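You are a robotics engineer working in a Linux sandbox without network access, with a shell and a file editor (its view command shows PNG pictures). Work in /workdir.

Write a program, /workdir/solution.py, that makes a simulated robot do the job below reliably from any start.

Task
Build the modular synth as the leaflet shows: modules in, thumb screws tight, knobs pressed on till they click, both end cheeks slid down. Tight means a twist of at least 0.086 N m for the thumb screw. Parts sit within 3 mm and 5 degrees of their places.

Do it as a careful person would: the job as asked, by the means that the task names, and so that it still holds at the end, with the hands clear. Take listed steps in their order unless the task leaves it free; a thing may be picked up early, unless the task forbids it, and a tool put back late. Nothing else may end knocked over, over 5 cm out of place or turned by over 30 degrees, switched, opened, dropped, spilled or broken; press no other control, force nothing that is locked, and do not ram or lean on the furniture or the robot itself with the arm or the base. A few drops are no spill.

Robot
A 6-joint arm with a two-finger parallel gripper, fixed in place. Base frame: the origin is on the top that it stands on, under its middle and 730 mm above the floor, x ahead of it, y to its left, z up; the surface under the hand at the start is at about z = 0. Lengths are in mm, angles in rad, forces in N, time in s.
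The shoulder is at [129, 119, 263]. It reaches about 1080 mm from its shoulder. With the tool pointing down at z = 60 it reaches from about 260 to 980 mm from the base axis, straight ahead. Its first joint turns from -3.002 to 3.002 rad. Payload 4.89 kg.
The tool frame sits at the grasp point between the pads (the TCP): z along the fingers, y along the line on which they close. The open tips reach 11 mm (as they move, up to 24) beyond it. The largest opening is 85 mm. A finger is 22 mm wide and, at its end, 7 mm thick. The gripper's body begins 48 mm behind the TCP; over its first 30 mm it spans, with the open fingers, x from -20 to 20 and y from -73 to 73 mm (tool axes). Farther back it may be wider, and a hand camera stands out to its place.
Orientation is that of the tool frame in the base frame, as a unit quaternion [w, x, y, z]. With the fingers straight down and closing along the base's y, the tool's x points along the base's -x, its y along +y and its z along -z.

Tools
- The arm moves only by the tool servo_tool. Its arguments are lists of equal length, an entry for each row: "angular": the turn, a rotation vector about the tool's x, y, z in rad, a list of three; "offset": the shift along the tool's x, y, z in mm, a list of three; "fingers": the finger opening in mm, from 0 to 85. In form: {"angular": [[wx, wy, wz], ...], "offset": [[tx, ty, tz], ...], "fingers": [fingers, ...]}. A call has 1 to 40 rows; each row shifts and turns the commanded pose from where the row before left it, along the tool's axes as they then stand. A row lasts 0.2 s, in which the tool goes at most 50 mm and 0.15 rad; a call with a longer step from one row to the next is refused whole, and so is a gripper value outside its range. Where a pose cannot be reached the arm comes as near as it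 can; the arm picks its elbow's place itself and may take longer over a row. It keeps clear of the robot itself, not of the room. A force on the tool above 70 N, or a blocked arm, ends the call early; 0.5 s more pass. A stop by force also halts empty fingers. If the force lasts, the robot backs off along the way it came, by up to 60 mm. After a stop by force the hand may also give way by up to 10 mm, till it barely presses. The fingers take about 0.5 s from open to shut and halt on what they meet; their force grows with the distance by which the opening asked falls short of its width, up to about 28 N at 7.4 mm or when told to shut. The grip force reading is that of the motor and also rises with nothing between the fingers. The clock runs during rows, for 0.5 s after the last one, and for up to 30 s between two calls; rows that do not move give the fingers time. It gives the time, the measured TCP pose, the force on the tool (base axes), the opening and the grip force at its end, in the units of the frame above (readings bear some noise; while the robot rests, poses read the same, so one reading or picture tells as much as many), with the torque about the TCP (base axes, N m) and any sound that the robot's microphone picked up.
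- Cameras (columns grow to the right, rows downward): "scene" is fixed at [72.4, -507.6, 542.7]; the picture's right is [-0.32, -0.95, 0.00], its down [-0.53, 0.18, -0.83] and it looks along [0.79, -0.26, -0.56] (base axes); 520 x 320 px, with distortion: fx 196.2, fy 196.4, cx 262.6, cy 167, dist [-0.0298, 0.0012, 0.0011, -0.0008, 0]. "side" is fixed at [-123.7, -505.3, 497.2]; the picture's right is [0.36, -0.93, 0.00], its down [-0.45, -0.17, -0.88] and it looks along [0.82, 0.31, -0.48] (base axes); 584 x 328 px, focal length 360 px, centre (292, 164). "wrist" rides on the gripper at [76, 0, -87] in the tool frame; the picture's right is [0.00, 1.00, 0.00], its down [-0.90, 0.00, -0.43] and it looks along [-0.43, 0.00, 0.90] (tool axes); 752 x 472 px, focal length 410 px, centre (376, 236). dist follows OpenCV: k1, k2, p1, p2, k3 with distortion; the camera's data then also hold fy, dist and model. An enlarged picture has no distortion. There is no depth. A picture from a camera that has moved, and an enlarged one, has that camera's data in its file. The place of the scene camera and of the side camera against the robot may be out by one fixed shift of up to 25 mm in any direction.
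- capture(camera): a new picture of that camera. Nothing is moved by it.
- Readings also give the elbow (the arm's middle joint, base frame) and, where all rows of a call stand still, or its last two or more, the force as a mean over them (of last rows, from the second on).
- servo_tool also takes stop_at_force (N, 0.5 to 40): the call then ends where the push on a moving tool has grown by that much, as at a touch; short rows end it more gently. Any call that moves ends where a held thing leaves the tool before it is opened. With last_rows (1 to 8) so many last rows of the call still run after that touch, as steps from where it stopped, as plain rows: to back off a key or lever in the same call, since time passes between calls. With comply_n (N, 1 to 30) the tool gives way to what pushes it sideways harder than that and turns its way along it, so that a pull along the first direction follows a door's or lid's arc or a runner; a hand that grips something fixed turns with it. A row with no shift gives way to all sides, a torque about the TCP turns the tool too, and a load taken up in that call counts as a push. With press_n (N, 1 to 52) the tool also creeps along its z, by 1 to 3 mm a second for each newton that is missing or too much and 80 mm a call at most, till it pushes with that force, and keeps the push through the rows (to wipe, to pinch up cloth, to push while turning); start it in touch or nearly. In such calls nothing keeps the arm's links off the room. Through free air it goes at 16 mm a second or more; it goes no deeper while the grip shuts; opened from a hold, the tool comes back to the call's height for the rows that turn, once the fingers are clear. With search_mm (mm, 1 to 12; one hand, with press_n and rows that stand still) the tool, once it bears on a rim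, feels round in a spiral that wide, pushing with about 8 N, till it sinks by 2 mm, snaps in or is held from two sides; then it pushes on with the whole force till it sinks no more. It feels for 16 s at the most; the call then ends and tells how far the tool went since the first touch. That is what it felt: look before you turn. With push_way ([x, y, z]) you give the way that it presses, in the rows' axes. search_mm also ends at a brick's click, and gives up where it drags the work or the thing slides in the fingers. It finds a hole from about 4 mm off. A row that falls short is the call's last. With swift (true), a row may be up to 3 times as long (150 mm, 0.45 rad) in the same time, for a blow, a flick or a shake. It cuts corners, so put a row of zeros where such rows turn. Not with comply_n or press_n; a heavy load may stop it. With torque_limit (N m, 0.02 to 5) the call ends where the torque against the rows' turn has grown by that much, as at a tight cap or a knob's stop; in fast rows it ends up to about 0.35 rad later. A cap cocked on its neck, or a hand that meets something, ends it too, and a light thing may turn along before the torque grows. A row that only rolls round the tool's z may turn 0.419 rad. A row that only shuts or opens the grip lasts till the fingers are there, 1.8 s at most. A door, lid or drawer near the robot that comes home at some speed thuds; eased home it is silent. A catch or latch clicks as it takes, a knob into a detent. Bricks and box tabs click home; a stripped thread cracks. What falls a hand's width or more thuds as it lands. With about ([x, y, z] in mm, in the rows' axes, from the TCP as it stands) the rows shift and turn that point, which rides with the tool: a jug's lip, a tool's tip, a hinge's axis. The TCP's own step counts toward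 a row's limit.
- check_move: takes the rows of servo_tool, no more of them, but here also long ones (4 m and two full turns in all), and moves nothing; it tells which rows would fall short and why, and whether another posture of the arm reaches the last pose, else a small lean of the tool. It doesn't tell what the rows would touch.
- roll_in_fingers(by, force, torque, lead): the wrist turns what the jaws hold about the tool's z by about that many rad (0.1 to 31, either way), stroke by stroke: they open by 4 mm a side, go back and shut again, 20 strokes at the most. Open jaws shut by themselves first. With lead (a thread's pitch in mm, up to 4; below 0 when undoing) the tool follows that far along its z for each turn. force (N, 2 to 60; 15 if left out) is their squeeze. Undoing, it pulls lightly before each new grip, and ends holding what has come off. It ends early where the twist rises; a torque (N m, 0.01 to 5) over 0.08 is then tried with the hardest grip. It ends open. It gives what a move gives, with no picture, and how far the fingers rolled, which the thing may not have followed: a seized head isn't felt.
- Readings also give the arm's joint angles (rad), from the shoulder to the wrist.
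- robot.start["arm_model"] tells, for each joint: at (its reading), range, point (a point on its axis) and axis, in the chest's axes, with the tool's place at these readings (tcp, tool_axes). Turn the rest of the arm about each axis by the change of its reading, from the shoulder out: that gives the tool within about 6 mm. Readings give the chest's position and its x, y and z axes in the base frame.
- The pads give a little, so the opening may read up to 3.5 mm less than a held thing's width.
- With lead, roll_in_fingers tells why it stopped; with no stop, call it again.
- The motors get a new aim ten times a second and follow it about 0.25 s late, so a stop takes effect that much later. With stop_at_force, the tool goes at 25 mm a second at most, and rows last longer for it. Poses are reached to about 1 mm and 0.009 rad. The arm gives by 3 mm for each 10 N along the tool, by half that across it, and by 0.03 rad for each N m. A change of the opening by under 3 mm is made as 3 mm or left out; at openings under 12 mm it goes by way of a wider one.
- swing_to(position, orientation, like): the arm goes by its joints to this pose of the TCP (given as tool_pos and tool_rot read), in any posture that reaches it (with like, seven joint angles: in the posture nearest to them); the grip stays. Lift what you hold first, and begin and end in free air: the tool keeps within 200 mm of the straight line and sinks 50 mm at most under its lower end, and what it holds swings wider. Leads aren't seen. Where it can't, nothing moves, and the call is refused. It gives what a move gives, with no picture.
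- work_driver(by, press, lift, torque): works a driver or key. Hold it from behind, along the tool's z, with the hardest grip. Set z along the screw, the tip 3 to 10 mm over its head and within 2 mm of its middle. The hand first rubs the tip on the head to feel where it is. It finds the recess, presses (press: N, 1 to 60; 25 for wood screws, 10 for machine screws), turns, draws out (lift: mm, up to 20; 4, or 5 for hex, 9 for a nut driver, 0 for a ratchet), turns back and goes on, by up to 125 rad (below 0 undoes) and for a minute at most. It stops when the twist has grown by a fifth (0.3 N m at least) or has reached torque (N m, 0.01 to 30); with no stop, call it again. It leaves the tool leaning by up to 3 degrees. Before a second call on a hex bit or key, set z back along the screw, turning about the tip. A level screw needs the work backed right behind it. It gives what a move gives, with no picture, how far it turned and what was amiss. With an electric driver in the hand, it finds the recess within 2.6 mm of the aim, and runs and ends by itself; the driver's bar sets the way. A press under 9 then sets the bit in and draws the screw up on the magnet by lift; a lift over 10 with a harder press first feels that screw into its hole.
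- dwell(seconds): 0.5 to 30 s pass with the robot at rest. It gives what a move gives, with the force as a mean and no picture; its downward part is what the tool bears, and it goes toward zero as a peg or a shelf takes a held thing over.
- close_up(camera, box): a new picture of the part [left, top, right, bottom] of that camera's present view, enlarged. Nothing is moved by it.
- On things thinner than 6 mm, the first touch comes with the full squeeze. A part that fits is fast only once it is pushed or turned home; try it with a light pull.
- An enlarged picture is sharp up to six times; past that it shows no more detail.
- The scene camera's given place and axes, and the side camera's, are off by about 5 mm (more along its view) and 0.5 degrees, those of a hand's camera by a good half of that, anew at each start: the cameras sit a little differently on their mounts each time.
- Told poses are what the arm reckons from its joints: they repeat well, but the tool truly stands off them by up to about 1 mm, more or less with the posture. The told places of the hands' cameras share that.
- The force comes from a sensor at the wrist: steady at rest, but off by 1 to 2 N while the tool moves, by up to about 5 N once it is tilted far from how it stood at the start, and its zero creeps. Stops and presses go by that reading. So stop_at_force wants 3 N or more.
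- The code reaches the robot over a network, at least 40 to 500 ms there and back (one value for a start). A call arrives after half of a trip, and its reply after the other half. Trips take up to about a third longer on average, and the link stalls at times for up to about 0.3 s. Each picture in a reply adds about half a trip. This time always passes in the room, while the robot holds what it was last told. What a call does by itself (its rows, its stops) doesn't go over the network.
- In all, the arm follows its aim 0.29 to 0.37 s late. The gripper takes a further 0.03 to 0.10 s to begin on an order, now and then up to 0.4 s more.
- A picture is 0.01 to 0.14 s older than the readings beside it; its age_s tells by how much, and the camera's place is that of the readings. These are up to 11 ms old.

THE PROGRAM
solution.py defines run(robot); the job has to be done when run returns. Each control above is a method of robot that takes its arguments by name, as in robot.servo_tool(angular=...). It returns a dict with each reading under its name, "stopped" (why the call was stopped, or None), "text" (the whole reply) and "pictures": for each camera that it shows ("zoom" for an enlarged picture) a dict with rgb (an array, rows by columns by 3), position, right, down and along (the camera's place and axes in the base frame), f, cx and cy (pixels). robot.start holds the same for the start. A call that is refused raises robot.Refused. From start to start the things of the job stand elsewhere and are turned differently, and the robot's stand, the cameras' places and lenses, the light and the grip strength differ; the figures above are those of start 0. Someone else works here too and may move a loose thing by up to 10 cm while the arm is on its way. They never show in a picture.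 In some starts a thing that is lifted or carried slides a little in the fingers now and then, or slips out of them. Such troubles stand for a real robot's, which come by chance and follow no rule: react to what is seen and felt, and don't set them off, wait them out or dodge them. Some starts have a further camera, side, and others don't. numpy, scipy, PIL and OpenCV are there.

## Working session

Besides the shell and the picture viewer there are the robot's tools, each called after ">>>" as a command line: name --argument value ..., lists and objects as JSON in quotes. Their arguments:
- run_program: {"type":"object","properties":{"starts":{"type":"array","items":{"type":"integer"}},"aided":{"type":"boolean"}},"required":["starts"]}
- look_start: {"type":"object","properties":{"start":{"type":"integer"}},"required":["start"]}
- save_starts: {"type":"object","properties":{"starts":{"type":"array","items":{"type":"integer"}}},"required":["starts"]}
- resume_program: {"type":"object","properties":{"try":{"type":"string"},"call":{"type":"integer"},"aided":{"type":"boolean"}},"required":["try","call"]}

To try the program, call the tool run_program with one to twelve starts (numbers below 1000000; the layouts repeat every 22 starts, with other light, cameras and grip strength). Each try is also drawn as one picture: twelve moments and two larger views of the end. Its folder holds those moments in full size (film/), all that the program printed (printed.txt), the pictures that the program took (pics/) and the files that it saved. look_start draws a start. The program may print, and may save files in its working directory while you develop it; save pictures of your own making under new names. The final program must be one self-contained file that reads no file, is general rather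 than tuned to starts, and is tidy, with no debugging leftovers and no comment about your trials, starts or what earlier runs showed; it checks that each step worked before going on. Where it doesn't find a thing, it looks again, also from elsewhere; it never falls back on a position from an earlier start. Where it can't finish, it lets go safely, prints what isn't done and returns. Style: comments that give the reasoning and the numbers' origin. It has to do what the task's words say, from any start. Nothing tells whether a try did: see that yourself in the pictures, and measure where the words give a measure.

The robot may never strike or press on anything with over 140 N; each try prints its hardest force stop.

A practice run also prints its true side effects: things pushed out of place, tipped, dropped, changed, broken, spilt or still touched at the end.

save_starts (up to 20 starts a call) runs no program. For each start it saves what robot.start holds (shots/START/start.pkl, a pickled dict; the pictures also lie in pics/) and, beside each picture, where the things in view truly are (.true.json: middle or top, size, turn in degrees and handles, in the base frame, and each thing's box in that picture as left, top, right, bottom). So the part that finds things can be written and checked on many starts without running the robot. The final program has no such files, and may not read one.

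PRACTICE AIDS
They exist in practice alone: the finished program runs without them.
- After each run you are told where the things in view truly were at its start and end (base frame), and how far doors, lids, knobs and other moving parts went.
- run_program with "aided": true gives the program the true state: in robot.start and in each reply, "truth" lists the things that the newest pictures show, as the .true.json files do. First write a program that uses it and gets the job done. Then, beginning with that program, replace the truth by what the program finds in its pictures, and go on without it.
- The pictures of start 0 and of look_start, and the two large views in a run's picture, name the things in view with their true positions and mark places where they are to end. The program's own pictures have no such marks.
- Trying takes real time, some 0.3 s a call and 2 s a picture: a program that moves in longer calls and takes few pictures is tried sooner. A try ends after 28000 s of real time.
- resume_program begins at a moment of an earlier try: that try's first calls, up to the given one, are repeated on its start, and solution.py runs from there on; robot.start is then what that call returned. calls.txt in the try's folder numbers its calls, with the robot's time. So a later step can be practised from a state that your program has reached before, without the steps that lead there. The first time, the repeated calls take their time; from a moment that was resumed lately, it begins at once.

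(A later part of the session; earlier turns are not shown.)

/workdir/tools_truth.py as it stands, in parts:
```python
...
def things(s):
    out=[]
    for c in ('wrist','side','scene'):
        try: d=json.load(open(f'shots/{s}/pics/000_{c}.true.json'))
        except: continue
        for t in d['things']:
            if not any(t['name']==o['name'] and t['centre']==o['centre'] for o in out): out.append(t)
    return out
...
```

```bash
cd /workdir && ls && cat src/10_geometry.py && cat dev_collect.py && ls runs runs/010_start0 runs/010_start0/pics
```

```text
base.py
c0.npy
dev_collect.py
geo0.py
mont.py
pics
runs
shots
solution.py
src
start0
t1.py
t2.py
t3.py
t4.py
t5.py
tools_truth.py
v
import cv2
import numpy as np
from scipy import ndimage, optimize, spatial
from scipy.spatial.transform import Rotation

X, Y, Z = np.eye(3)
DEG = np.pi / 180


class Trouble(Exception):
    """A step did not work. The message says which, and what was seen or felt."""


# ------------------------------------------------------------------------------------------------
# Poses: 4 x 4 matrices, lengths in mm
# ------------------------------------------------------------------------------------------------

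def pose(axes=np.eye(3), place=(0, 0, 0)):
    matrix = np.eye(4)
    matrix[:3, :3], matrix[:3, 3] = axes, place
    return matrix


def shift(place):
    return pose(place=place)


def turn(vector):
    return pose(Rotation.from_rotvec(vector).as_matrix())


def flat(x, y, yaw, z=0.0):
    """The pose of a thing that stands level."""
    return shift((x, y, z)) @ turn(yaw * Z)


def inverse(frame):
    return pose(frame[:3, :3].T, -frame[:3, :3].T @ frame[:3, 3])


def apply(frame, points):
    return np.asarray(points, float) @ frame[:3, :3].T + frame[:3, 3]


def unit(vectors):
    return vectors / np.maximum(np.linalg.norm(vectors, axis=-1, keepdims=True), 1e-9)


def yaw_of(frame):
    return np.arctan2(frame[1, 0], frame[0, 0])


def heading(angle):
    return np.array([np.cos(angle), np.sin(angle), 0.0])


def turn_between(first, second):
    """The rotation vector from one pose to another, in the first one's axes."""
    return Rotation.from_matrix(first[:3, :3].T @ second[:3, :3]).as_rotvec()


def distance(first, second):
    return np.linalg.norm(first[:3, 3] - second[:3, 3])


def downward(yaw, pitch=0.0, roll=0.0):
    """Tool axes with the fingers down and the camera looking towards yaw.

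    A positive pitch swings the fingertips back towards the camera's side and so lowers the camera.
    """
    return turn(yaw * Z) @ pose(np.diag([-1.0, 1.0, -1.0])) @ turn(pitch * Y) @ turn(roll * X)


class Kinematics:
    """The arm in closed form: a turning base, three parallel joints and two more at the wrist."""

    def __init__(self, start):
        model = start["arm_model"]
        points, axes = np.array(model["point"]), np.array(model["axis"])
        tcp, across = np.array(model["tcp"]), axes[1]
        wrist = points[6] + axes[6] * ((points[5] - points[6]) @ axes[6])
        self.shoulder = points[0] + start["chest position"]
        self.upper, self.fore, self.link = (
            np.linalg.norm(np.cross(far - near, across))
            for near, far in ((points[1], points[3]), (points[3], points[4]), (points[4], wrist)))
        self.sideways = (wrist - points[0]) @ across
        self.tool = np.linalg.norm(tcp - wrist)
        self.ranges = np.delete(model["range"], 2, axis=0)     # the third entry is a dummy joint

    def chain(self, joints):
        """The tool's pose, the elbow, the forearm's end and the arm's sideways direction."""
        base, lift, bend, pitch, swing, roll = joints
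        out, across = heading(base), heading(base + np.pi / 2)
        elbow = self.shoulder + self.upper * (np.sin(lift) * out + np.cos(lift) * Z)
        end = elbow + self.fore * (np.sin(lift + bend) * out + np.cos(lift + bend) * Z)
        frame = turn(base * Z) @ turn((lift + bend - pitch) * Y)
        wrist = end + self.link * frame[:3, 0] + self.sideways * across
        frame = frame @ turn((np.pi / 2 - swing) * X) @ downward(-roll)
        return pose(frame[:3, :3], wrist + self.tool * frame[:3, 2]), elbow, end, across

    def solve(self, tool):
        """Joint angles for a tool pose in the start's posture, or None if there are none to spare."""
        along = tool[:3, 2]
        wrist = tool[:3, 3] - self.tool * along - self.shoulder
        radius = np.hypot(wrist[0], wrist[1])
        if radius < 1.2 * self.sideways:
            return None
        base = np.arctan2(wrist[1], wrist[0]) - np.arcsin(self.sideways / radius)
        out, across = heading(base), heading(base + np.pi / 2)
        swing = np.arccos(np.clip(along @ across, -1, 1))
        lean = np.arctan2(-along @ out, -along[2])
        ahead, up = wrist @ out - self.link * np.cos(lean), wrist[2] + self.link * np.sin(lean)
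        cosine = (ahead ** 2 + up ** 2 - self.upper ** 2 - self.fore ** 2) / (2 * self.upper * self.fore)
        if abs(cosine) > 1 or np.sin(swing) < 0.3:
            return None
        bend = np.arccos(cosine)
        lift = np.arctan2(ahead, up) - np.arctan2(self.fore * np.sin(bend), self.upper + self.fore * cosine)
        back = -(np.cos(lean) * out - np.sin(lean) * Z)
        roll = np.arctan2(np.cross(along, back) @ tool[:3, 0], back @ tool[:3, 0])
        joints = np.array([base, lift, bend, lift + bend - lean, swing, roll])
        # The elbow needs more room than the rest: nearly straight, it swings far for a millimetre.
        spare = np.array([0.05, 0.05, 0.03, 0.05, 0.05, 0.08])
        inside = (joints > self.ranges[:, 0] + spare) & (joints < self.ranges[:, 1] - spare)
        return joints if inside.all() and bend > 0.14 else None
import pickle
CAMERA=shift((76.3,0,-87))
STATIONS=[(250,-130,480,.2),(430,-130,480,.2),(610,-130,480,.2),(790,-100,410,-.1),(750,-400,410,-.1),(600,-400,480,.2),(420,-400,480,.2),(240,-400,480,.2)]
class A:
    def __init__(s,robot): s.r=robot; s.last=robot.start; s.K=Kinematics(robot.start); s.w=85.; s.log=[]
    @property
    def tool(s):
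        w,x,y,z=s.last['tool_rot']; return pose(Rotation.from_quat([x,y,z,w]).as_matrix(),s.last['tool_pos'])
    def go(s,T):
        q0=np.delete(s.last['joint angles'],2); q1=s.K.solve(T)
        if q1 is None: print('no ik',T[:3,3]); return False
        n=1
        while True:
            P=[s.tool]+[s.K.chain(q0+(q1-q0)*i/n)[0] for i in range(1,n+1)]
            if all(distance(a,b)<48 and np.linalg.norm(turn_between(a,b))<.145 for a,b in zip(P,P[1:])): break
            n+=1
        P+=[P[-1]]*2
        for i in range(0,len(P)-1,40):
            Q=P[i:i+41]
            s.last=s.r.servo_tool(angular=[turn_between(a,b).tolist() for a,b in zip(Q,Q[1:])],offset=[(inverse(a)@b)[:3,3].tolist() for a,b in zip(Q,Q[1:])],fingers=[s.w]*(len(Q)-1))
        if distance(s.tool,T)>4: print('short',T[:3,3],s.last['text'][-200:])
        return True
    def cap(s,name,cam='wrist',box=None):
        r=s.r.capture(camera=cam) if box is None else s.r.close_up(camera=cam,box=box)
        s.log.append(dict(name=name,pic=list(r['pictures'].values())[0],truth=r.get('truth'),tool=s.tool,w=s.last['gripper_width']))
        return s.log[-1]['pic']
def run(robot):
    a=A(robot)
    a.go(shift([0,0,390-a.tool[2,3]])@a.tool)
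    for i,(x,y,z,p) in enumerate(STATIONS):
        a.go(shift([x,y,z])@downward(0,p)@inverse(CAMERA)); a.cap(f's{i}')
    sk=[t for t in robot.start['truth'] if 'skiff' in t['name']][0]; P=np.array(sk['centre'][:2]+[52.])
    a.go(shift([P[0],P[1],350])@downward(0))
    for i,(yaw,pitch,d) in enumerate([(-2.2,0.1,280),(-0.9,-0.45,300),(-0.2,0.45,400),(0.9,0,240),(2.2,0.1,280)]):
        ang=np.arctan2(P[1],P[0]-60)-0.25+yaw; al=0.4445+np.arctan2(170-236,410)
        if a.go(shift(P)@downward(ang,pitch)@shift(-d*np.array([-np.sin(al),0,np.cos(al)]))@inverse(CAMERA)): a.cap(f'c{i}',box=[141,22,611,317])
    if sk['centre'][0]==651:
        a.go(shift([500,-200,400])@downward(0)); 
        for w in (20,40):
          a.w=w
          for nm,yaw in (('a',0.33),('b',0.33-np.pi/2)):
            a.go(shift([330,-350,200])@downward(yaw)); pic=robot.start['pictures']['side']
            for z,k in ((215,6),(290,3)):
                d=np.array([330,-350,z])-pic['position']; u=pic['cx']+pic['f']*d@pic['right']/(d@pic['along']); v=pic['cy']+pic['f']*d@pic['down']/(d@pic['along'])
                a.cap(f'g{w}{nm}{k}','side',[int(u-292/k),int(v-164/k),int(u+292/k),int(v+164/k)])
    pickle.dump((robot.start['arm_model'],robot.start['truth'],a.log),open('log.pkl','wb'))
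runs:
003_start0
004_start0
005_start0
006_start0
007_start0
008_start0
009_start0
010_start0
010_start1
010_start2

runs/010_start0:
calls.txt
film
film.png
log.pkl
pics
printed.txt
solution.py

runs/010_start0/pics:
000_scene.json
000_scene.png
000_side.json
000_side.png
000_wrist.json
000_wrist.png
003_wrist.json
003_wrist.png
006_wrist.json
006_wrist.png
008_wrist.json
008_wrist.png
010_wrist.json
010_wrist.png
013_wrist.json
013_wrist.png
015_wrist.json
015_wrist.png
017_wrist.json
017_wrist.png
020_wrist.json
020_wrist.png
024_zoom.json
024_zoom.png
026_zoom.json
026_zoom.png
029_zoom.json
029_zoom.png
031_zoom.json
031_zoom.png
034_zoom.json
034_zoom.png
038_zoom.json
038_zoom.png
039_zoom.json
039_zoom.png
041_zoom.json
041_zoom.png
042_zoom.json
042_zoom.png
045_zoom.json
045_zoom.png
046_zoom.json
046_zoom.png
048_zoom.json
048_zoom.png
049_zoom.json
049_zoom.png
```

```bash
cd /workdir && cat base.py && cat tools_truth.py && cat mont.py && cat geo0.py
```

```text
import numpy as np, cv2, pickle, time
from scipy.spatial.transform import Rotation as Rot
def rot_of(r):
    w,x,y,z=r['tool_rot']; return Rot.from_quat([x,y,z,w]).as_matrix()
def quat_of(R):
    x,y,z,w=Rot.from_matrix(R).as_quat(); return [float(w),float(x),float(y),float(z)]
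def Rz(a): return Rot.from_rotvec([0,0,a]).as_matrix()
def down(yaw=0.0,pitch=0.0):
    return Rz(yaw)@np.diag([-1.,1,-1])@Rot.from_rotvec([0,pitch,0]).as_matrix()
class Arm:
    def __init__(s,robot):
        s.r=robot; s.last=robot.start; s.w=85.; s.n=0
    @property
    def p(s): return np.array(s.last['tool_pos'],float)
    @property
    def R(s): return rot_of(s.last)
    def rows(s,p,R,w=None,step=45.,astep=0.14):
        p0,R0=s.p,s.R
        if w is not None: s.w=w
        rv=Rot.from_matrix(R0.T@R).as_rotvec(); d=np.array(p,float)-p0
        n=int(max(1,np.ceil(np.linalg.norm(d)/step),np.ceil(np.linalg.norm(rv)/astep)))
        A=[];O=[]
        for i in range(n):
            Ri=R0@Rot.from_rotvec(rv*i/n).as_matrix()
            A.append((rv/n).tolist());O.append((Ri.T@d/n).tolist())
        return dict(angular=A,offset=O,fingers=[float(s.w)]*n)
    def go(s,p,R,w=None,step=45.,astep=0.14,**k):
        rows=s.rows(p,R,w,step,astep)
        s.last=s.r.servo_tool(**rows,**k)
        if s.last['stopped'] or np.linalg.norm(s.p-p)>3: print('go',np.round(p,1),'->',s.last['tool_pos'],s.last['stopped'])
        return s.last
    def cap(s,name,cam='wrist',box=None):
        r=s.r.capture(camera=cam) if box is None else s.r.close_up(camera=cam,box=box)
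        pic=list(r['pictures'].values())[0] if box is None else r['pictures']['zoom']
        pickle.dump(r,open(name+'.pkl','wb'))
        cv2.imwrite(name+'.png',pic['rgb'][...,::-1])
        return r
CAM=np.array([76.3,0,-87.]); CA=np.arctan2(0.43,0.9028)
def view_pose(P,d,yaw,pitch=0.,row=170):
    """tool pose so that P shows at (376,row) from distance d"""
    R=down(yaw,pitch); a=CA+np.arctan2(row-236,410.1)
    ray=np.array([-np.sin(a),0,np.cos(a)])
    return np.array(P,float)-R@(CAM+d*ray),R
def proj(pic,P):
    d=np.asarray(P,float)-pic['position']
    z=d@pic['along']; return np.stack([pic['cx']+pic['f']*(d@pic['right'])/z,pic['cy']+pic['f']*(d@pic['down'])/z],-1)
def zoombox(u,v,k):
    w,h=752/k,472/k; l=min(max(u-w/2,0),752-w); t=min(max(v-h/2,0),472-h)
    return [int(l),int(t),int(l+w),int(t+h)]
def tipz(w): return 24-57.15*(1-np.sqrt(1-((w/2-4.9)/57.15)**2))
def brief(tag,r):
    print(tag,r['t'],r['tool_pos'],'F',r['force'],'M',r['moment'],'w',r['gripper_width'],r['grasp_force'],'|',r['stopped'],'|',[l for l in r['text'].split('\n') if l.split(':')[0] not in ('t','tool_pos','tool_rot','force','moment','gripper_width','grasp_force','joint angles','elbow','chest position','chest axes',"joints allow a turn about the tool's z of") and not l.startswith('stopped in')])
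def fine(a,p,R,**k):
    a.go(p,R,**k)
    for i in range(3):
        if np.linalg.norm(a.p-p)<0.55: break
        a.go(p,R)
def still(a,w,n=3,**k):
    a.w=w; a.last=a.r.servo_tool(angular=[[0,0,0]]*n,offset=[[0,0,0]]*n,fingers=[w]*n,**k); return a.last
def truth(a,name,tag):
    r=a.cap(tag); print(tag,[(t['centre'],t['yaw'],t['tilt']) for t in r.get('truth',[]) if name in t['name']])
def frame(z,y):
    z=np.array(z,float);y=np.array(y,float); return np.array([np.cross(y,z),y,z]).T
import json,glob,sys
def things(s):
    out=[]
    for c in ('wrist','side','scene'):
        try: d=json.load(open(f'shots/{s}/pics/000_{c}.true.json'))
        except: continue
        for t in d['things']:
            if not any(t['name']==o['name'] and t['centre']==o['centre'] for o in out): out.append(t)
    return out
if __name__=='__main__':
  for s in range(24):
    print('---',s)
    for t in things(s):
        print('  ',t['name'],t['centre'],t['size'],t['yaw'],t['tilt'], {k:v for k,v in t.items() if k not in('name','centre','size','yaw','tilt','box','foot_top_z')} or '')
import sys
from PIL import Image, ImageDraw
# usage: mont.py out ncols scale rot files...
out,n,sc,rot=sys.argv[1],int(sys.argv[2]),float(sys.argv[3]),int(sys.argv[4]); fs=sys.argv[5:]
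ims=[Image.open(f).convert('RGB').rotate(rot,expand=True) for f in fs]
ims=[i.resize((int(i.width*sc),int(i.height*sc)),Image.LANCZOS) for i in ims]
w=max(i.width for i in ims);h=max(i.height for i in ims)
M=Image.new('RGB',(w*n,h*((len(ims)+n-1)//n)))
for k,i in enumerate(ims):
    ImageDraw.Draw(i).text((3,3),fs[k].split('/')[-1],fill=(255,255,0))
    M.paste(i,((k%n)*w,(k//n)*h))
M.save(out)
import pickle,numpy as np
from scipy.optimize import least_squares
from base import *
np.set_printoptions(precision=2,suppress=True,linewidth=200)
def load(n): 
    return list(pickle.load(open(f'runs/005_start0/{n}.pkl','rb'))['pictures'].values())[0]
def cam(pic,c):
    R=np.array([pic['right'],pic['down'],pic['along']]).T
    return R@Rot.from_rotvec(c[:3]).as_matrix(), pic['position']+R@c[3:]
def pr(pic,c,P):
    R,p=cam(pic,c); q=(np.asarray(P)-p)@R; return q[...,:2]/q[...,2:]*pic['f']+[pic['cx'],pic['cy']]
obs={ # point: {view:(u,v)}
'h0':dict(sk0_z2=(167,377.5),sk1_z2=(194.5,345),sk3_z2=(595,102.5),sk2_z2=(186,52),sk2b_z3=(100.5,410.5),sk2c_z3=(57,395.5)),
'h1':dict(sk0_z2=(299,378),sk1_z2=(309.5,345),sk3_z2=(444,102.5),sk2_z2=(210,184)),
'h2':dict(sk0_z2=(430.5,378.5),sk1_z2=(424.5,345),sk3_z2=(292.5,102.5),sk2_z2=(229,286)),
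'h3':dict(sk0_z2=(561.5,379),sk1_z2=(539,345.5),sk3_z2=(140,102.5),sk2_z2=(244,368)),
'rear_near':dict(sk0_z2=(90,402),sk1_z2=(133,360),sk3_z2=(691,76),sk2b_z3=(26,335),sk2c_z3=(4,240)),
'rear_far':dict(sk0_z2=(638,404),sk1_z2=(602,360),sk3_z2=(43,75),sk2_z2=(231,407)),
'front_near':dict(sk0_z2=(93,50),sk1_z2=(42,79),sk3_z2=(604,355),sk2b_z3=(691,335),sk2c_z3=(723,241)),
'front_far':dict(sk0_z2=(639,53),sk1_z2=(687,80),sk3_z2=(134,355),sk2_z2=(510,408)),
'rear_near_in':dict(sk0_z2=(90,357),sk2b_z3=(113,335),sk2c_z3=(96,240)),
'front_near_in':dict(sk0_z2=(93,94),sk2b_z3=(607,335),sk2c_z3=(633,241)),
'dove_top_a':dict(sk2b_z3=(257,310),sk2c_z3=(256,215)),
'dove_top_b':dict(sk2b_z3=(463,310),sk2c_z3=(474,215.5)),
'dove_root_a':dict(sk2b_z3=(277,321),sk2c_z3=(276,238)),
'dove_root_b':dict(sk2b_z3=(444,321),sk2c_z3=(454,238)),
'dove_sh_a':dict(sk2b_z3=(244,275),sk2c_z3=(246,217)),
'dove_sh_b':dict(sk2b_z3=(476,275),sk2c_z3=(484,217)),
'floor_a':dict(sk2b_z3=(39,115),sk2c_z3=(66,196)),
'floor_b':dict(sk2b_z3=(680,116),sk2c_z3=(667,196)),
'm_c1':dict(m0_z3=(81,121),m1_z3=(57,151)),'m_c2':dict(m0_z3=(647,122),m1_z3=(671,154)),
'm_c3':dict(m0_z3=(647,341),m1_z3=(629,298)),'m_c4':dict(m0_z3=(80,340),m1_z3=(102,296)),
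'm_h1':dict(m0_z3=(103.5,230.5),m1_z3=(103,229)),'m_h2':dict(m0_z3=(624,231),m1_z3=(626,232)),
'm_j1':dict(m0_z3=(591,158),m1_z3=(603,192.5)),'m_j2':dict(m0_z3=(591,301),m1_z3=(581,283.5)),
'm_r1':dict(m0_z3=(253,230.5),m1_z3=(253.5,229.5)),'m_r2':dict(m0_z3=(474.5,231),m1_z3=(476,231)),
'm_line':dict(m0_z3=(344,216),m1_z3=(346,299.5)),'m_s1':dict(m0_z3=(248,218),m1_z3=(251,280)),
'm_can':dict(m1_z3=(140,73)),
'st0':dict(h0_z2=(214,245.5),h1_z2=(215,258)),'st1':dict(h0_z2=(354,220),h1_z2=(351,235.5)),
'st2':dict(h0_z2=(494.5,195),h1_z2=(492,212)),'st3':dict(h0_z2=(635,169),h1_z2=(637.5,188)),
'stc0':dict(h0_z2=(136,209),h1_z2=(132,225)),'stc1':dict(h0_z2=(696,107),h1_z2=(716,125)),'stc2':dict(h0_z2=(714,207),h1_z2=(709,222)),
'ck0':dict(c0_z2_5=(111,280),c1_z2_5=(106,180)),'ck1':dict(c0_z2_5=(620,280),c1_z2_5=(624,183)),
'ck2':dict(c0_z2_5=(612,317),c1_z2_5=(624,241)),
}
obs={k:v for k,v in obs.items() if len(v)>1}
V={n:load(n.replace('2_5','2.5')) for o in obs.values() for n in o}
names=list(obs)
def tri(o,c):
    A=np.zeros((3,3));b=np.zeros(3)
    for n,uv in o.items():
        R,p=cam(V[n],c); d=R@np.array([(uv[0]-V[n]['cx'])/V[n]['f'],(uv[1]-V[n]['cy'])/V[n]['f'],1]);d/=np.linalg.norm(d)
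        M=np.eye(3)-np.outer(d,d);A+=M;b+=M@p
    return np.linalg.solve(A,b)
def res(c):
    r=[]
    for k in names:
        P=tri(obs[k],c)
        for n,uv in obs[k].items(): r+=list(pr(V[n],c,P)-uv)
    return np.r_[r,c[:3]/0.005,c[3:]/3]
s=least_squares(res,np.zeros(6),x_scale=[.01]*3+[1]*3,loss='soft_l1');c=s.x
print(np.degrees(c[:3]),c[3:],np.std(s.fun), np.std(res(np.zeros(6))))
P={k:tri(obs[k],c) for k in names}
def show(pre,o,ex):
    ex=ex/np.linalg.norm(ex); R=Rz(np.arctan2(ex[1],ex[0])); o=o*[1,1,0]; print('origin',o,np.degrees(np.arctan2(ex[1],ex[0])))
    for k in names:
        if k.startswith(pre): print(' ',k,(P[k]-o)@R)
show(('h','rear','front','dove','floor'),(P['rear_near']+P['rear_far']+P['front_near']+P['front_far'])/4,P['h0']-P['h3'])
d=P['m_h1']-P['m_h2'];show('m_',(P['m_h1']+P['m_h2'])/2,np.array([d[1],-d[0],0]))
show('st',(P['st0']+P['st3'])/2,P['st3']-P['st0'])
show('ck',(P['ck0']+P['ck2'])/2,P['ck1']-P['ck0'])
np.save('c0.npy',c)
def on(n,uv,z):
    R,p=cam(V[n],c); d=R@np.array([(uv[0]-V[n]['cx'])/V[n]['f'],(uv[1]-V[n]['cy'])/V[n]['f'],1]); return p+d*(z-p[2])/d[2]
V['s']=load('s0_z6')
print('screw');o=on('s',(451,222),8)
for nm,uv in dict(tip=(236,222),coll=(325,222),head=(360,222),a=(400,149),b=(400,295),ca=(340,178),cb=(340,267),sa=(290,206),sb=(290,238)).items(): print(nm,(on('s',uv,8)-o)@Rz(np.radians(61)))
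print('can',on('m1_z3',(140,73),0),on('m1_z3',(588,75),0))
print('slot',on('c0_z2_5',(296,146),0),on('c0_z2_5',(436,146),0),on('c0_z2_5',(296,160),0),on('c0_z2_5',(138,146),0))
```

```bash
cd /workdir && P=runs/010_start0/pics && python mont.py v/a.png 3 0.8 0 $P/003_wrist.png $P/006_wrist.png $P/008_wrist.png $P/010_wrist.png $P/013_wrist.png $P/015_wrist.png $P/017_wrist.png $P/020_wrist.png && python mont.py v/b.png 3 0.7 0 $P/024_zoom.png $P/026_zoom.png $P/029_zoom.png $P/031_zoom.png $P/034_zoom.png && python mont.py v/c.png 2 1.3 0 $P/038_zoom.png $P/039_zoom.png $P/041_zoom.png $P/042_zoom.png $P/045_zoom.png $P/046_zoom.png $P/048_zoom.png $P/049_zoom.png; cat runs/010_start0/calls.txt | head -60
```

```text
1 1.5 s servo_tool
2 3.6 s servo_tool
3 3.7 s capture
4 5.9 s servo_tool
5 6.0 s capture
6 8.0 s servo_tool
7 8.1 s capture
8 10.3 s servo_tool
9 10.4 s capture
10 13.0 s servo_tool
11 13.1 s capture
12 15.3 s servo_tool
13 15.4 s capture
14 17.4 s servo_tool
15 17.5 s capture
16 19.5 s servo_tool
17 19.6 s capture
18 23.0 s servo_tool
19 27.9 s servo_tool
20 28.0 s close_up
21 31.2 s servo_tool
22 31.3 s close_up
23 34.3 s servo_tool
24 34.4 s close_up
25 37.4 s servo_tool
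26 37.5 s close_up
27 40.7 s servo_tool
28 40.8 s close_up
29 44.4 s servo_tool
30 46.9 s servo_tool
31 47.0 s close_up
32 47.2 s close_up
33 50.6 s servo_tool
34 50.7 s close_up
35 50.9 s close_up
36 54.2 s servo_tool
37 54.4 s close_up
38 54.5 s close_up
39 57.9 s servo_tool
40 58.0 s close_up
41 58.2 s close_up
```

View /workdir/v/a.png

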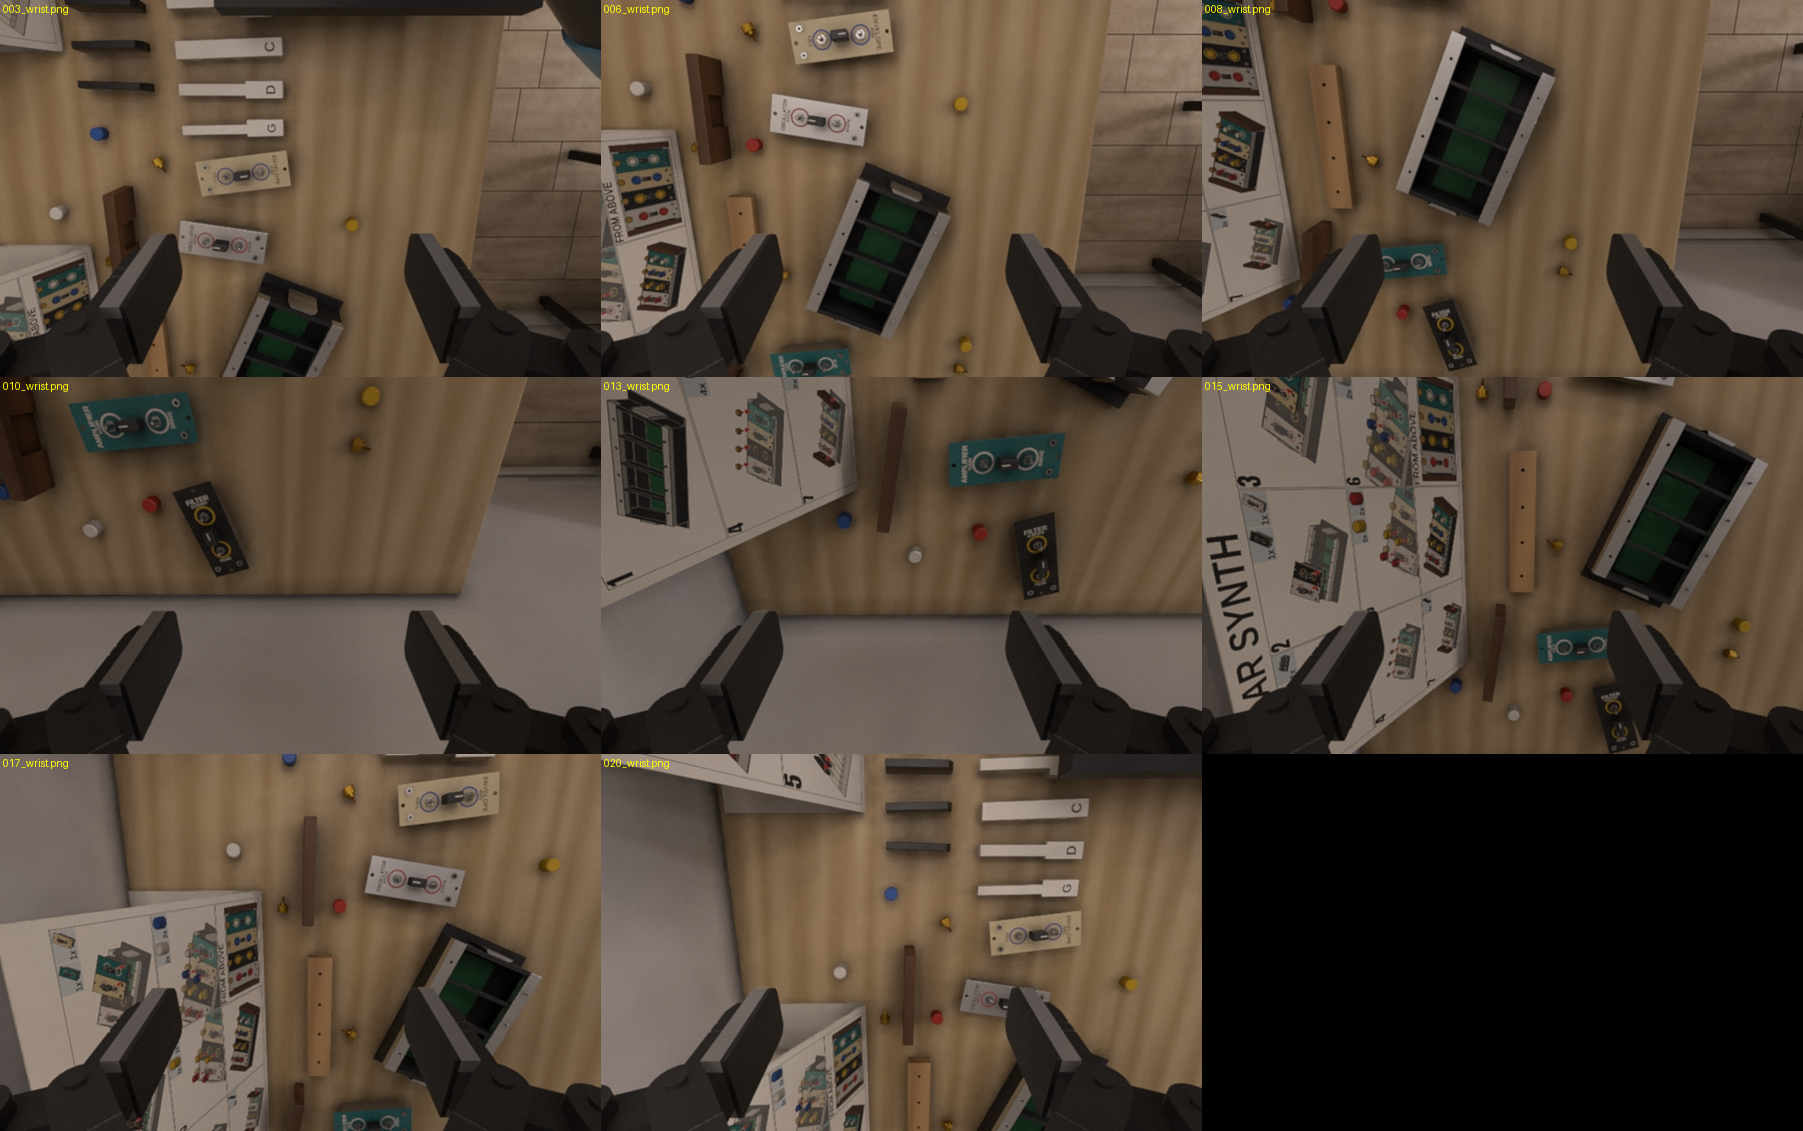

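View /workdir/v/b.png

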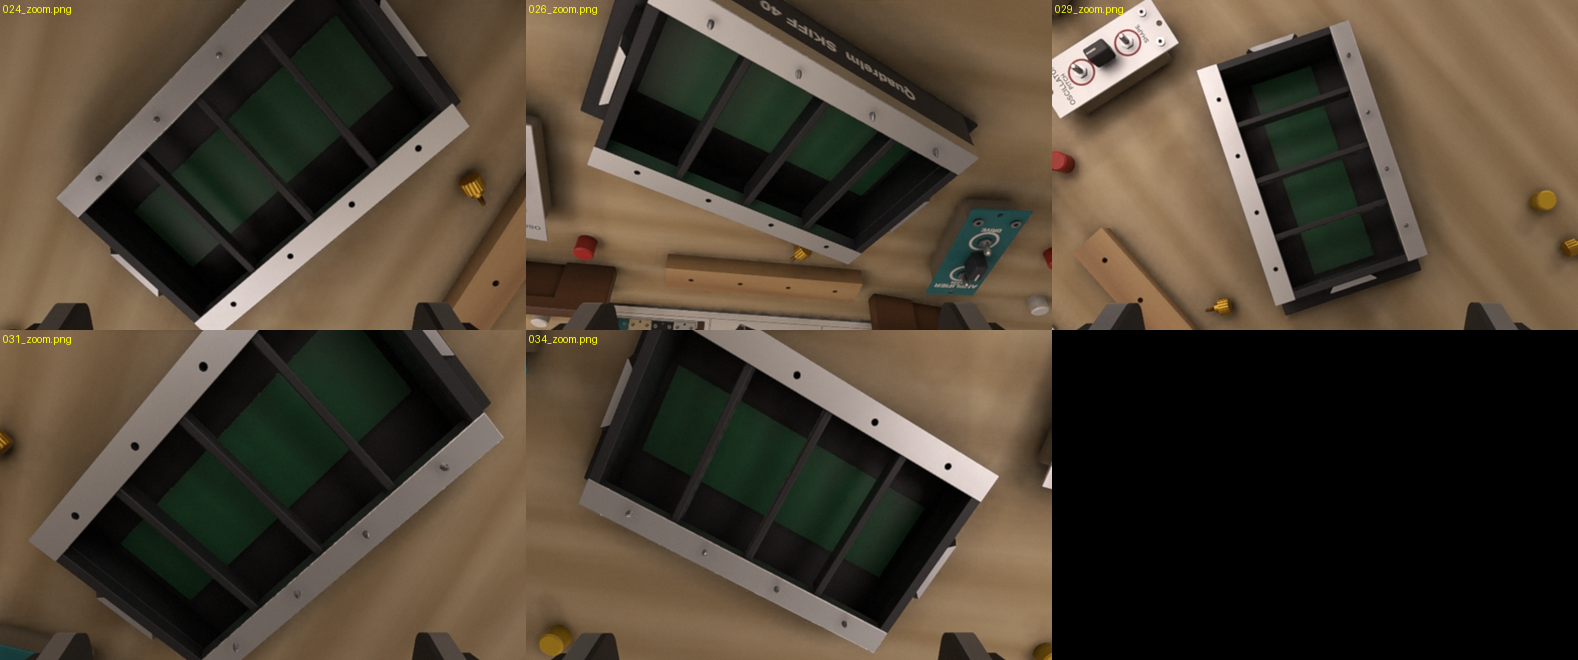

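View /workdir/v/c.png

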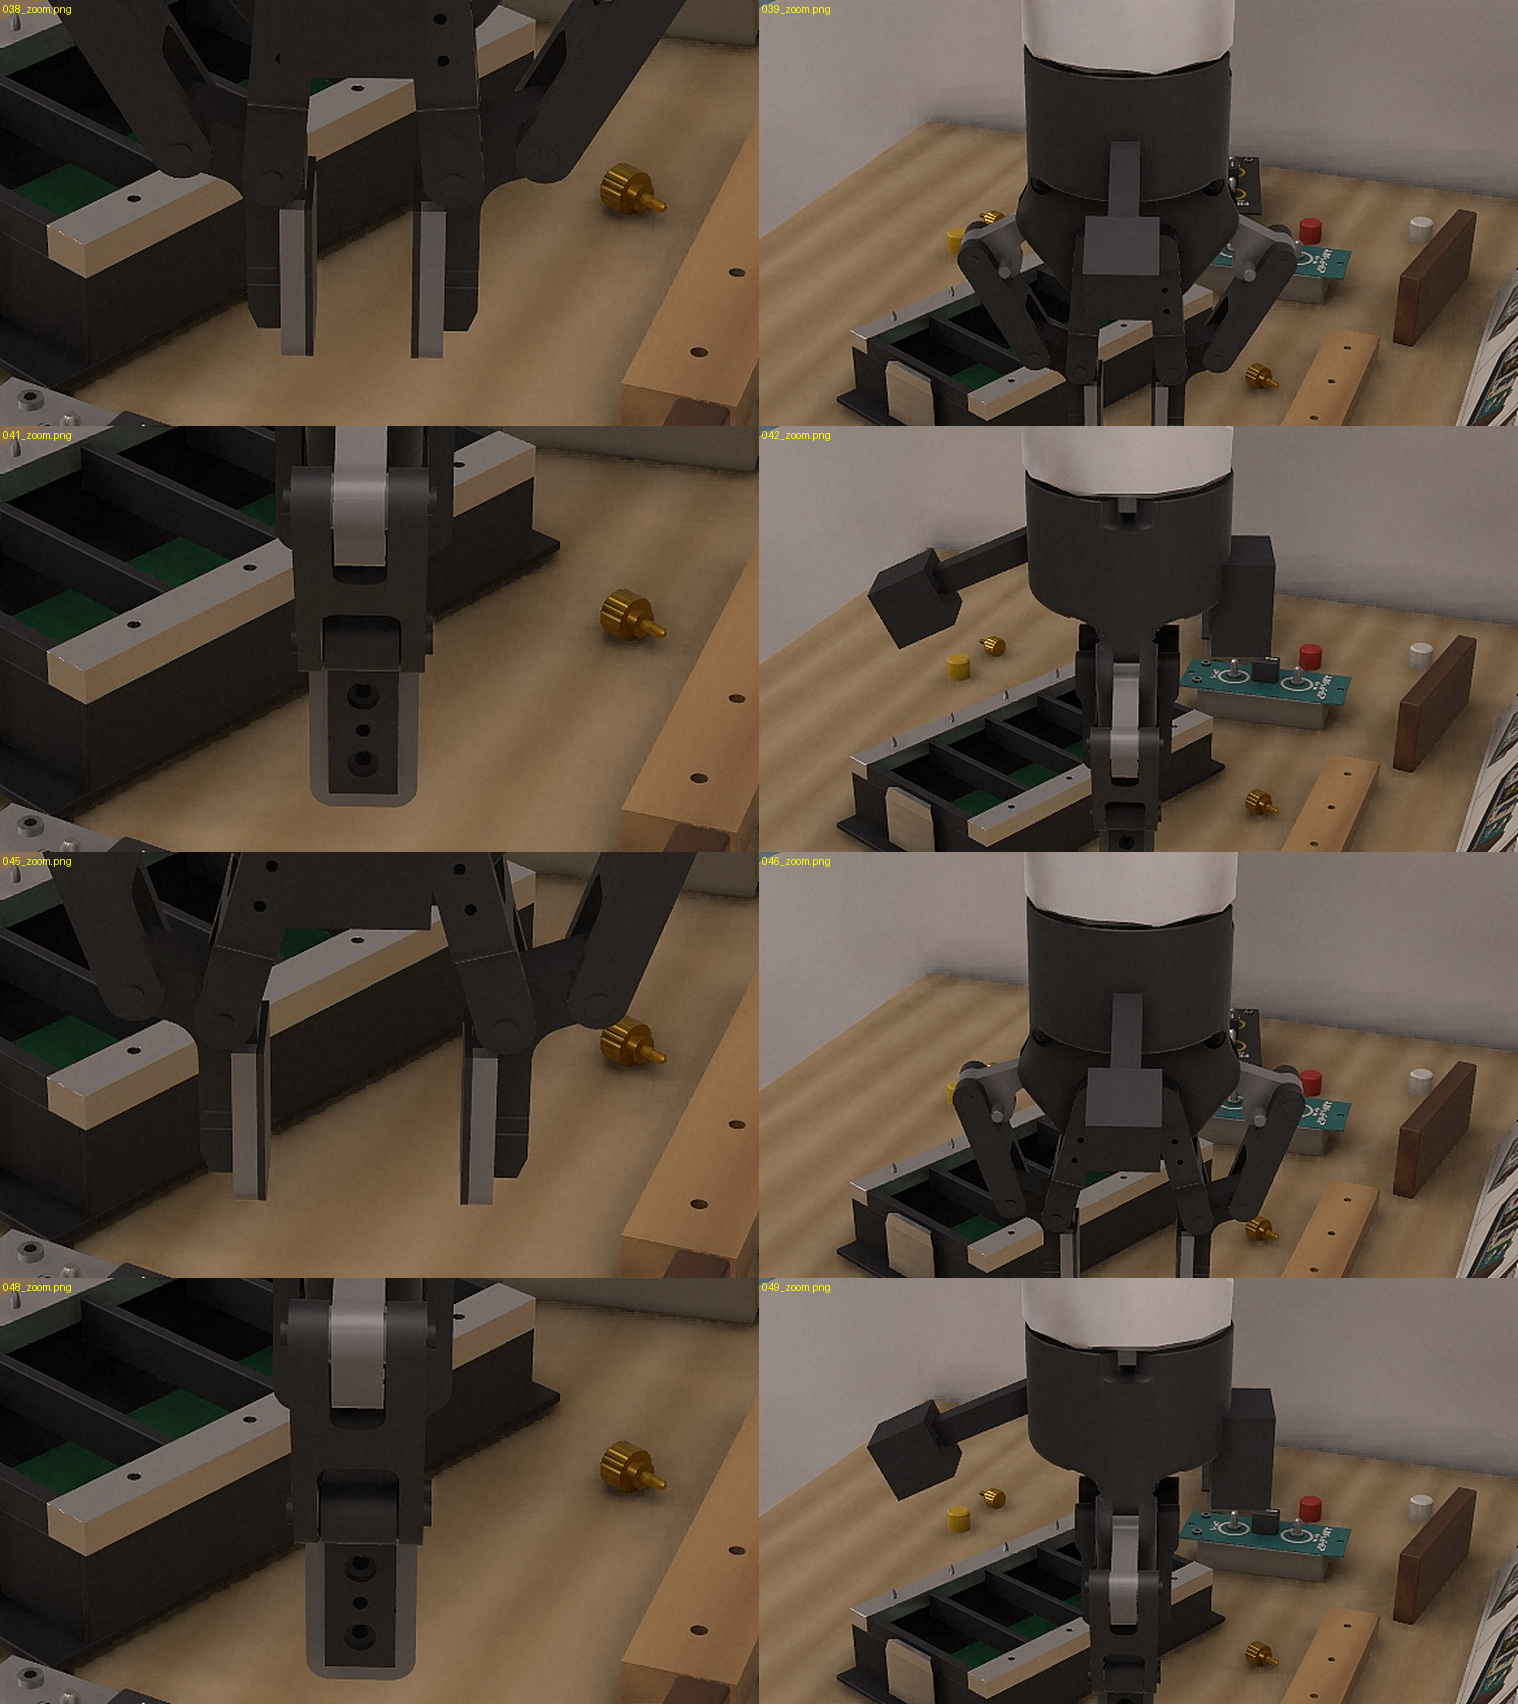

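```bash
cd /workdir
python mont.py v/a.png 6 0.4 0 $(for s in $(seq 0 23); do echo shots/$s/pics/000_wrist.png; done); python mont.py v/b.png 6 0.58 0 $(for s in $(seq 0 23); do echo shots/$s/pics/000_scene.png; done); python -c "
from tools_truth import *
for t in things(9): print(t['name'],t['centre'],t['size'],t['yaw'])"
```

```text
synth skiff [586.0, -146.0, 30.0] [248.0, 138.0, 59.0] -102.0
oscillator module [354.0, -139.0, 24.0] [50.0, 128.0, 47.0] -154.0
filter module [852.0, -159.0, 24.0] [50.0, 128.0, 47.0] -7.0
envelope module [238.0, -182.0, 24.0] [50.0, 128.0, 47.0] 2.0
amplifier module [776.0, -215.0, 24.0] [50.0, 128.0, 47.0] -180.0
wooden end cheek [830.0, -324.0, 28.0] [16.0, 138.0, 56.0] -82.0
wooden end cheek [359.0, -356.0, 28.0] [16.0, 138.0, 56.0] -95.0
thumb screw [705.0, -255.0, 8.0] [16.0, 16.0, 24.0] 94.0
thumb screw [565.0, -311.0, 8.0] [16.0, 16.0, 24.0] 42.0
thumb screw [535.0, -368.0, 20.0] [16.0, 16.0, 24.0] 0.0
thumb screw [315.0, -239.0, 8.0] [16.0, 16.0, 24.0] -107.0
red knob [926.0, -390.0, 9.0] [19.0, 19.0, 17.0] 167.0
red knob [296.0, -292.0, 9.0] [19.0, 19.0, 17.0] -61.0
yellow knob [886.0, -385.0, 9.0] [19.0, 19.0, 17.0] -126.0
yellow knob [242.0, -448.0, 9.0] [19.0, 19.0, 17.0] -127.0
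blue knob [930.0, -240.0, 9.0] [19.0, 19.0, 17.0] -42.0
```

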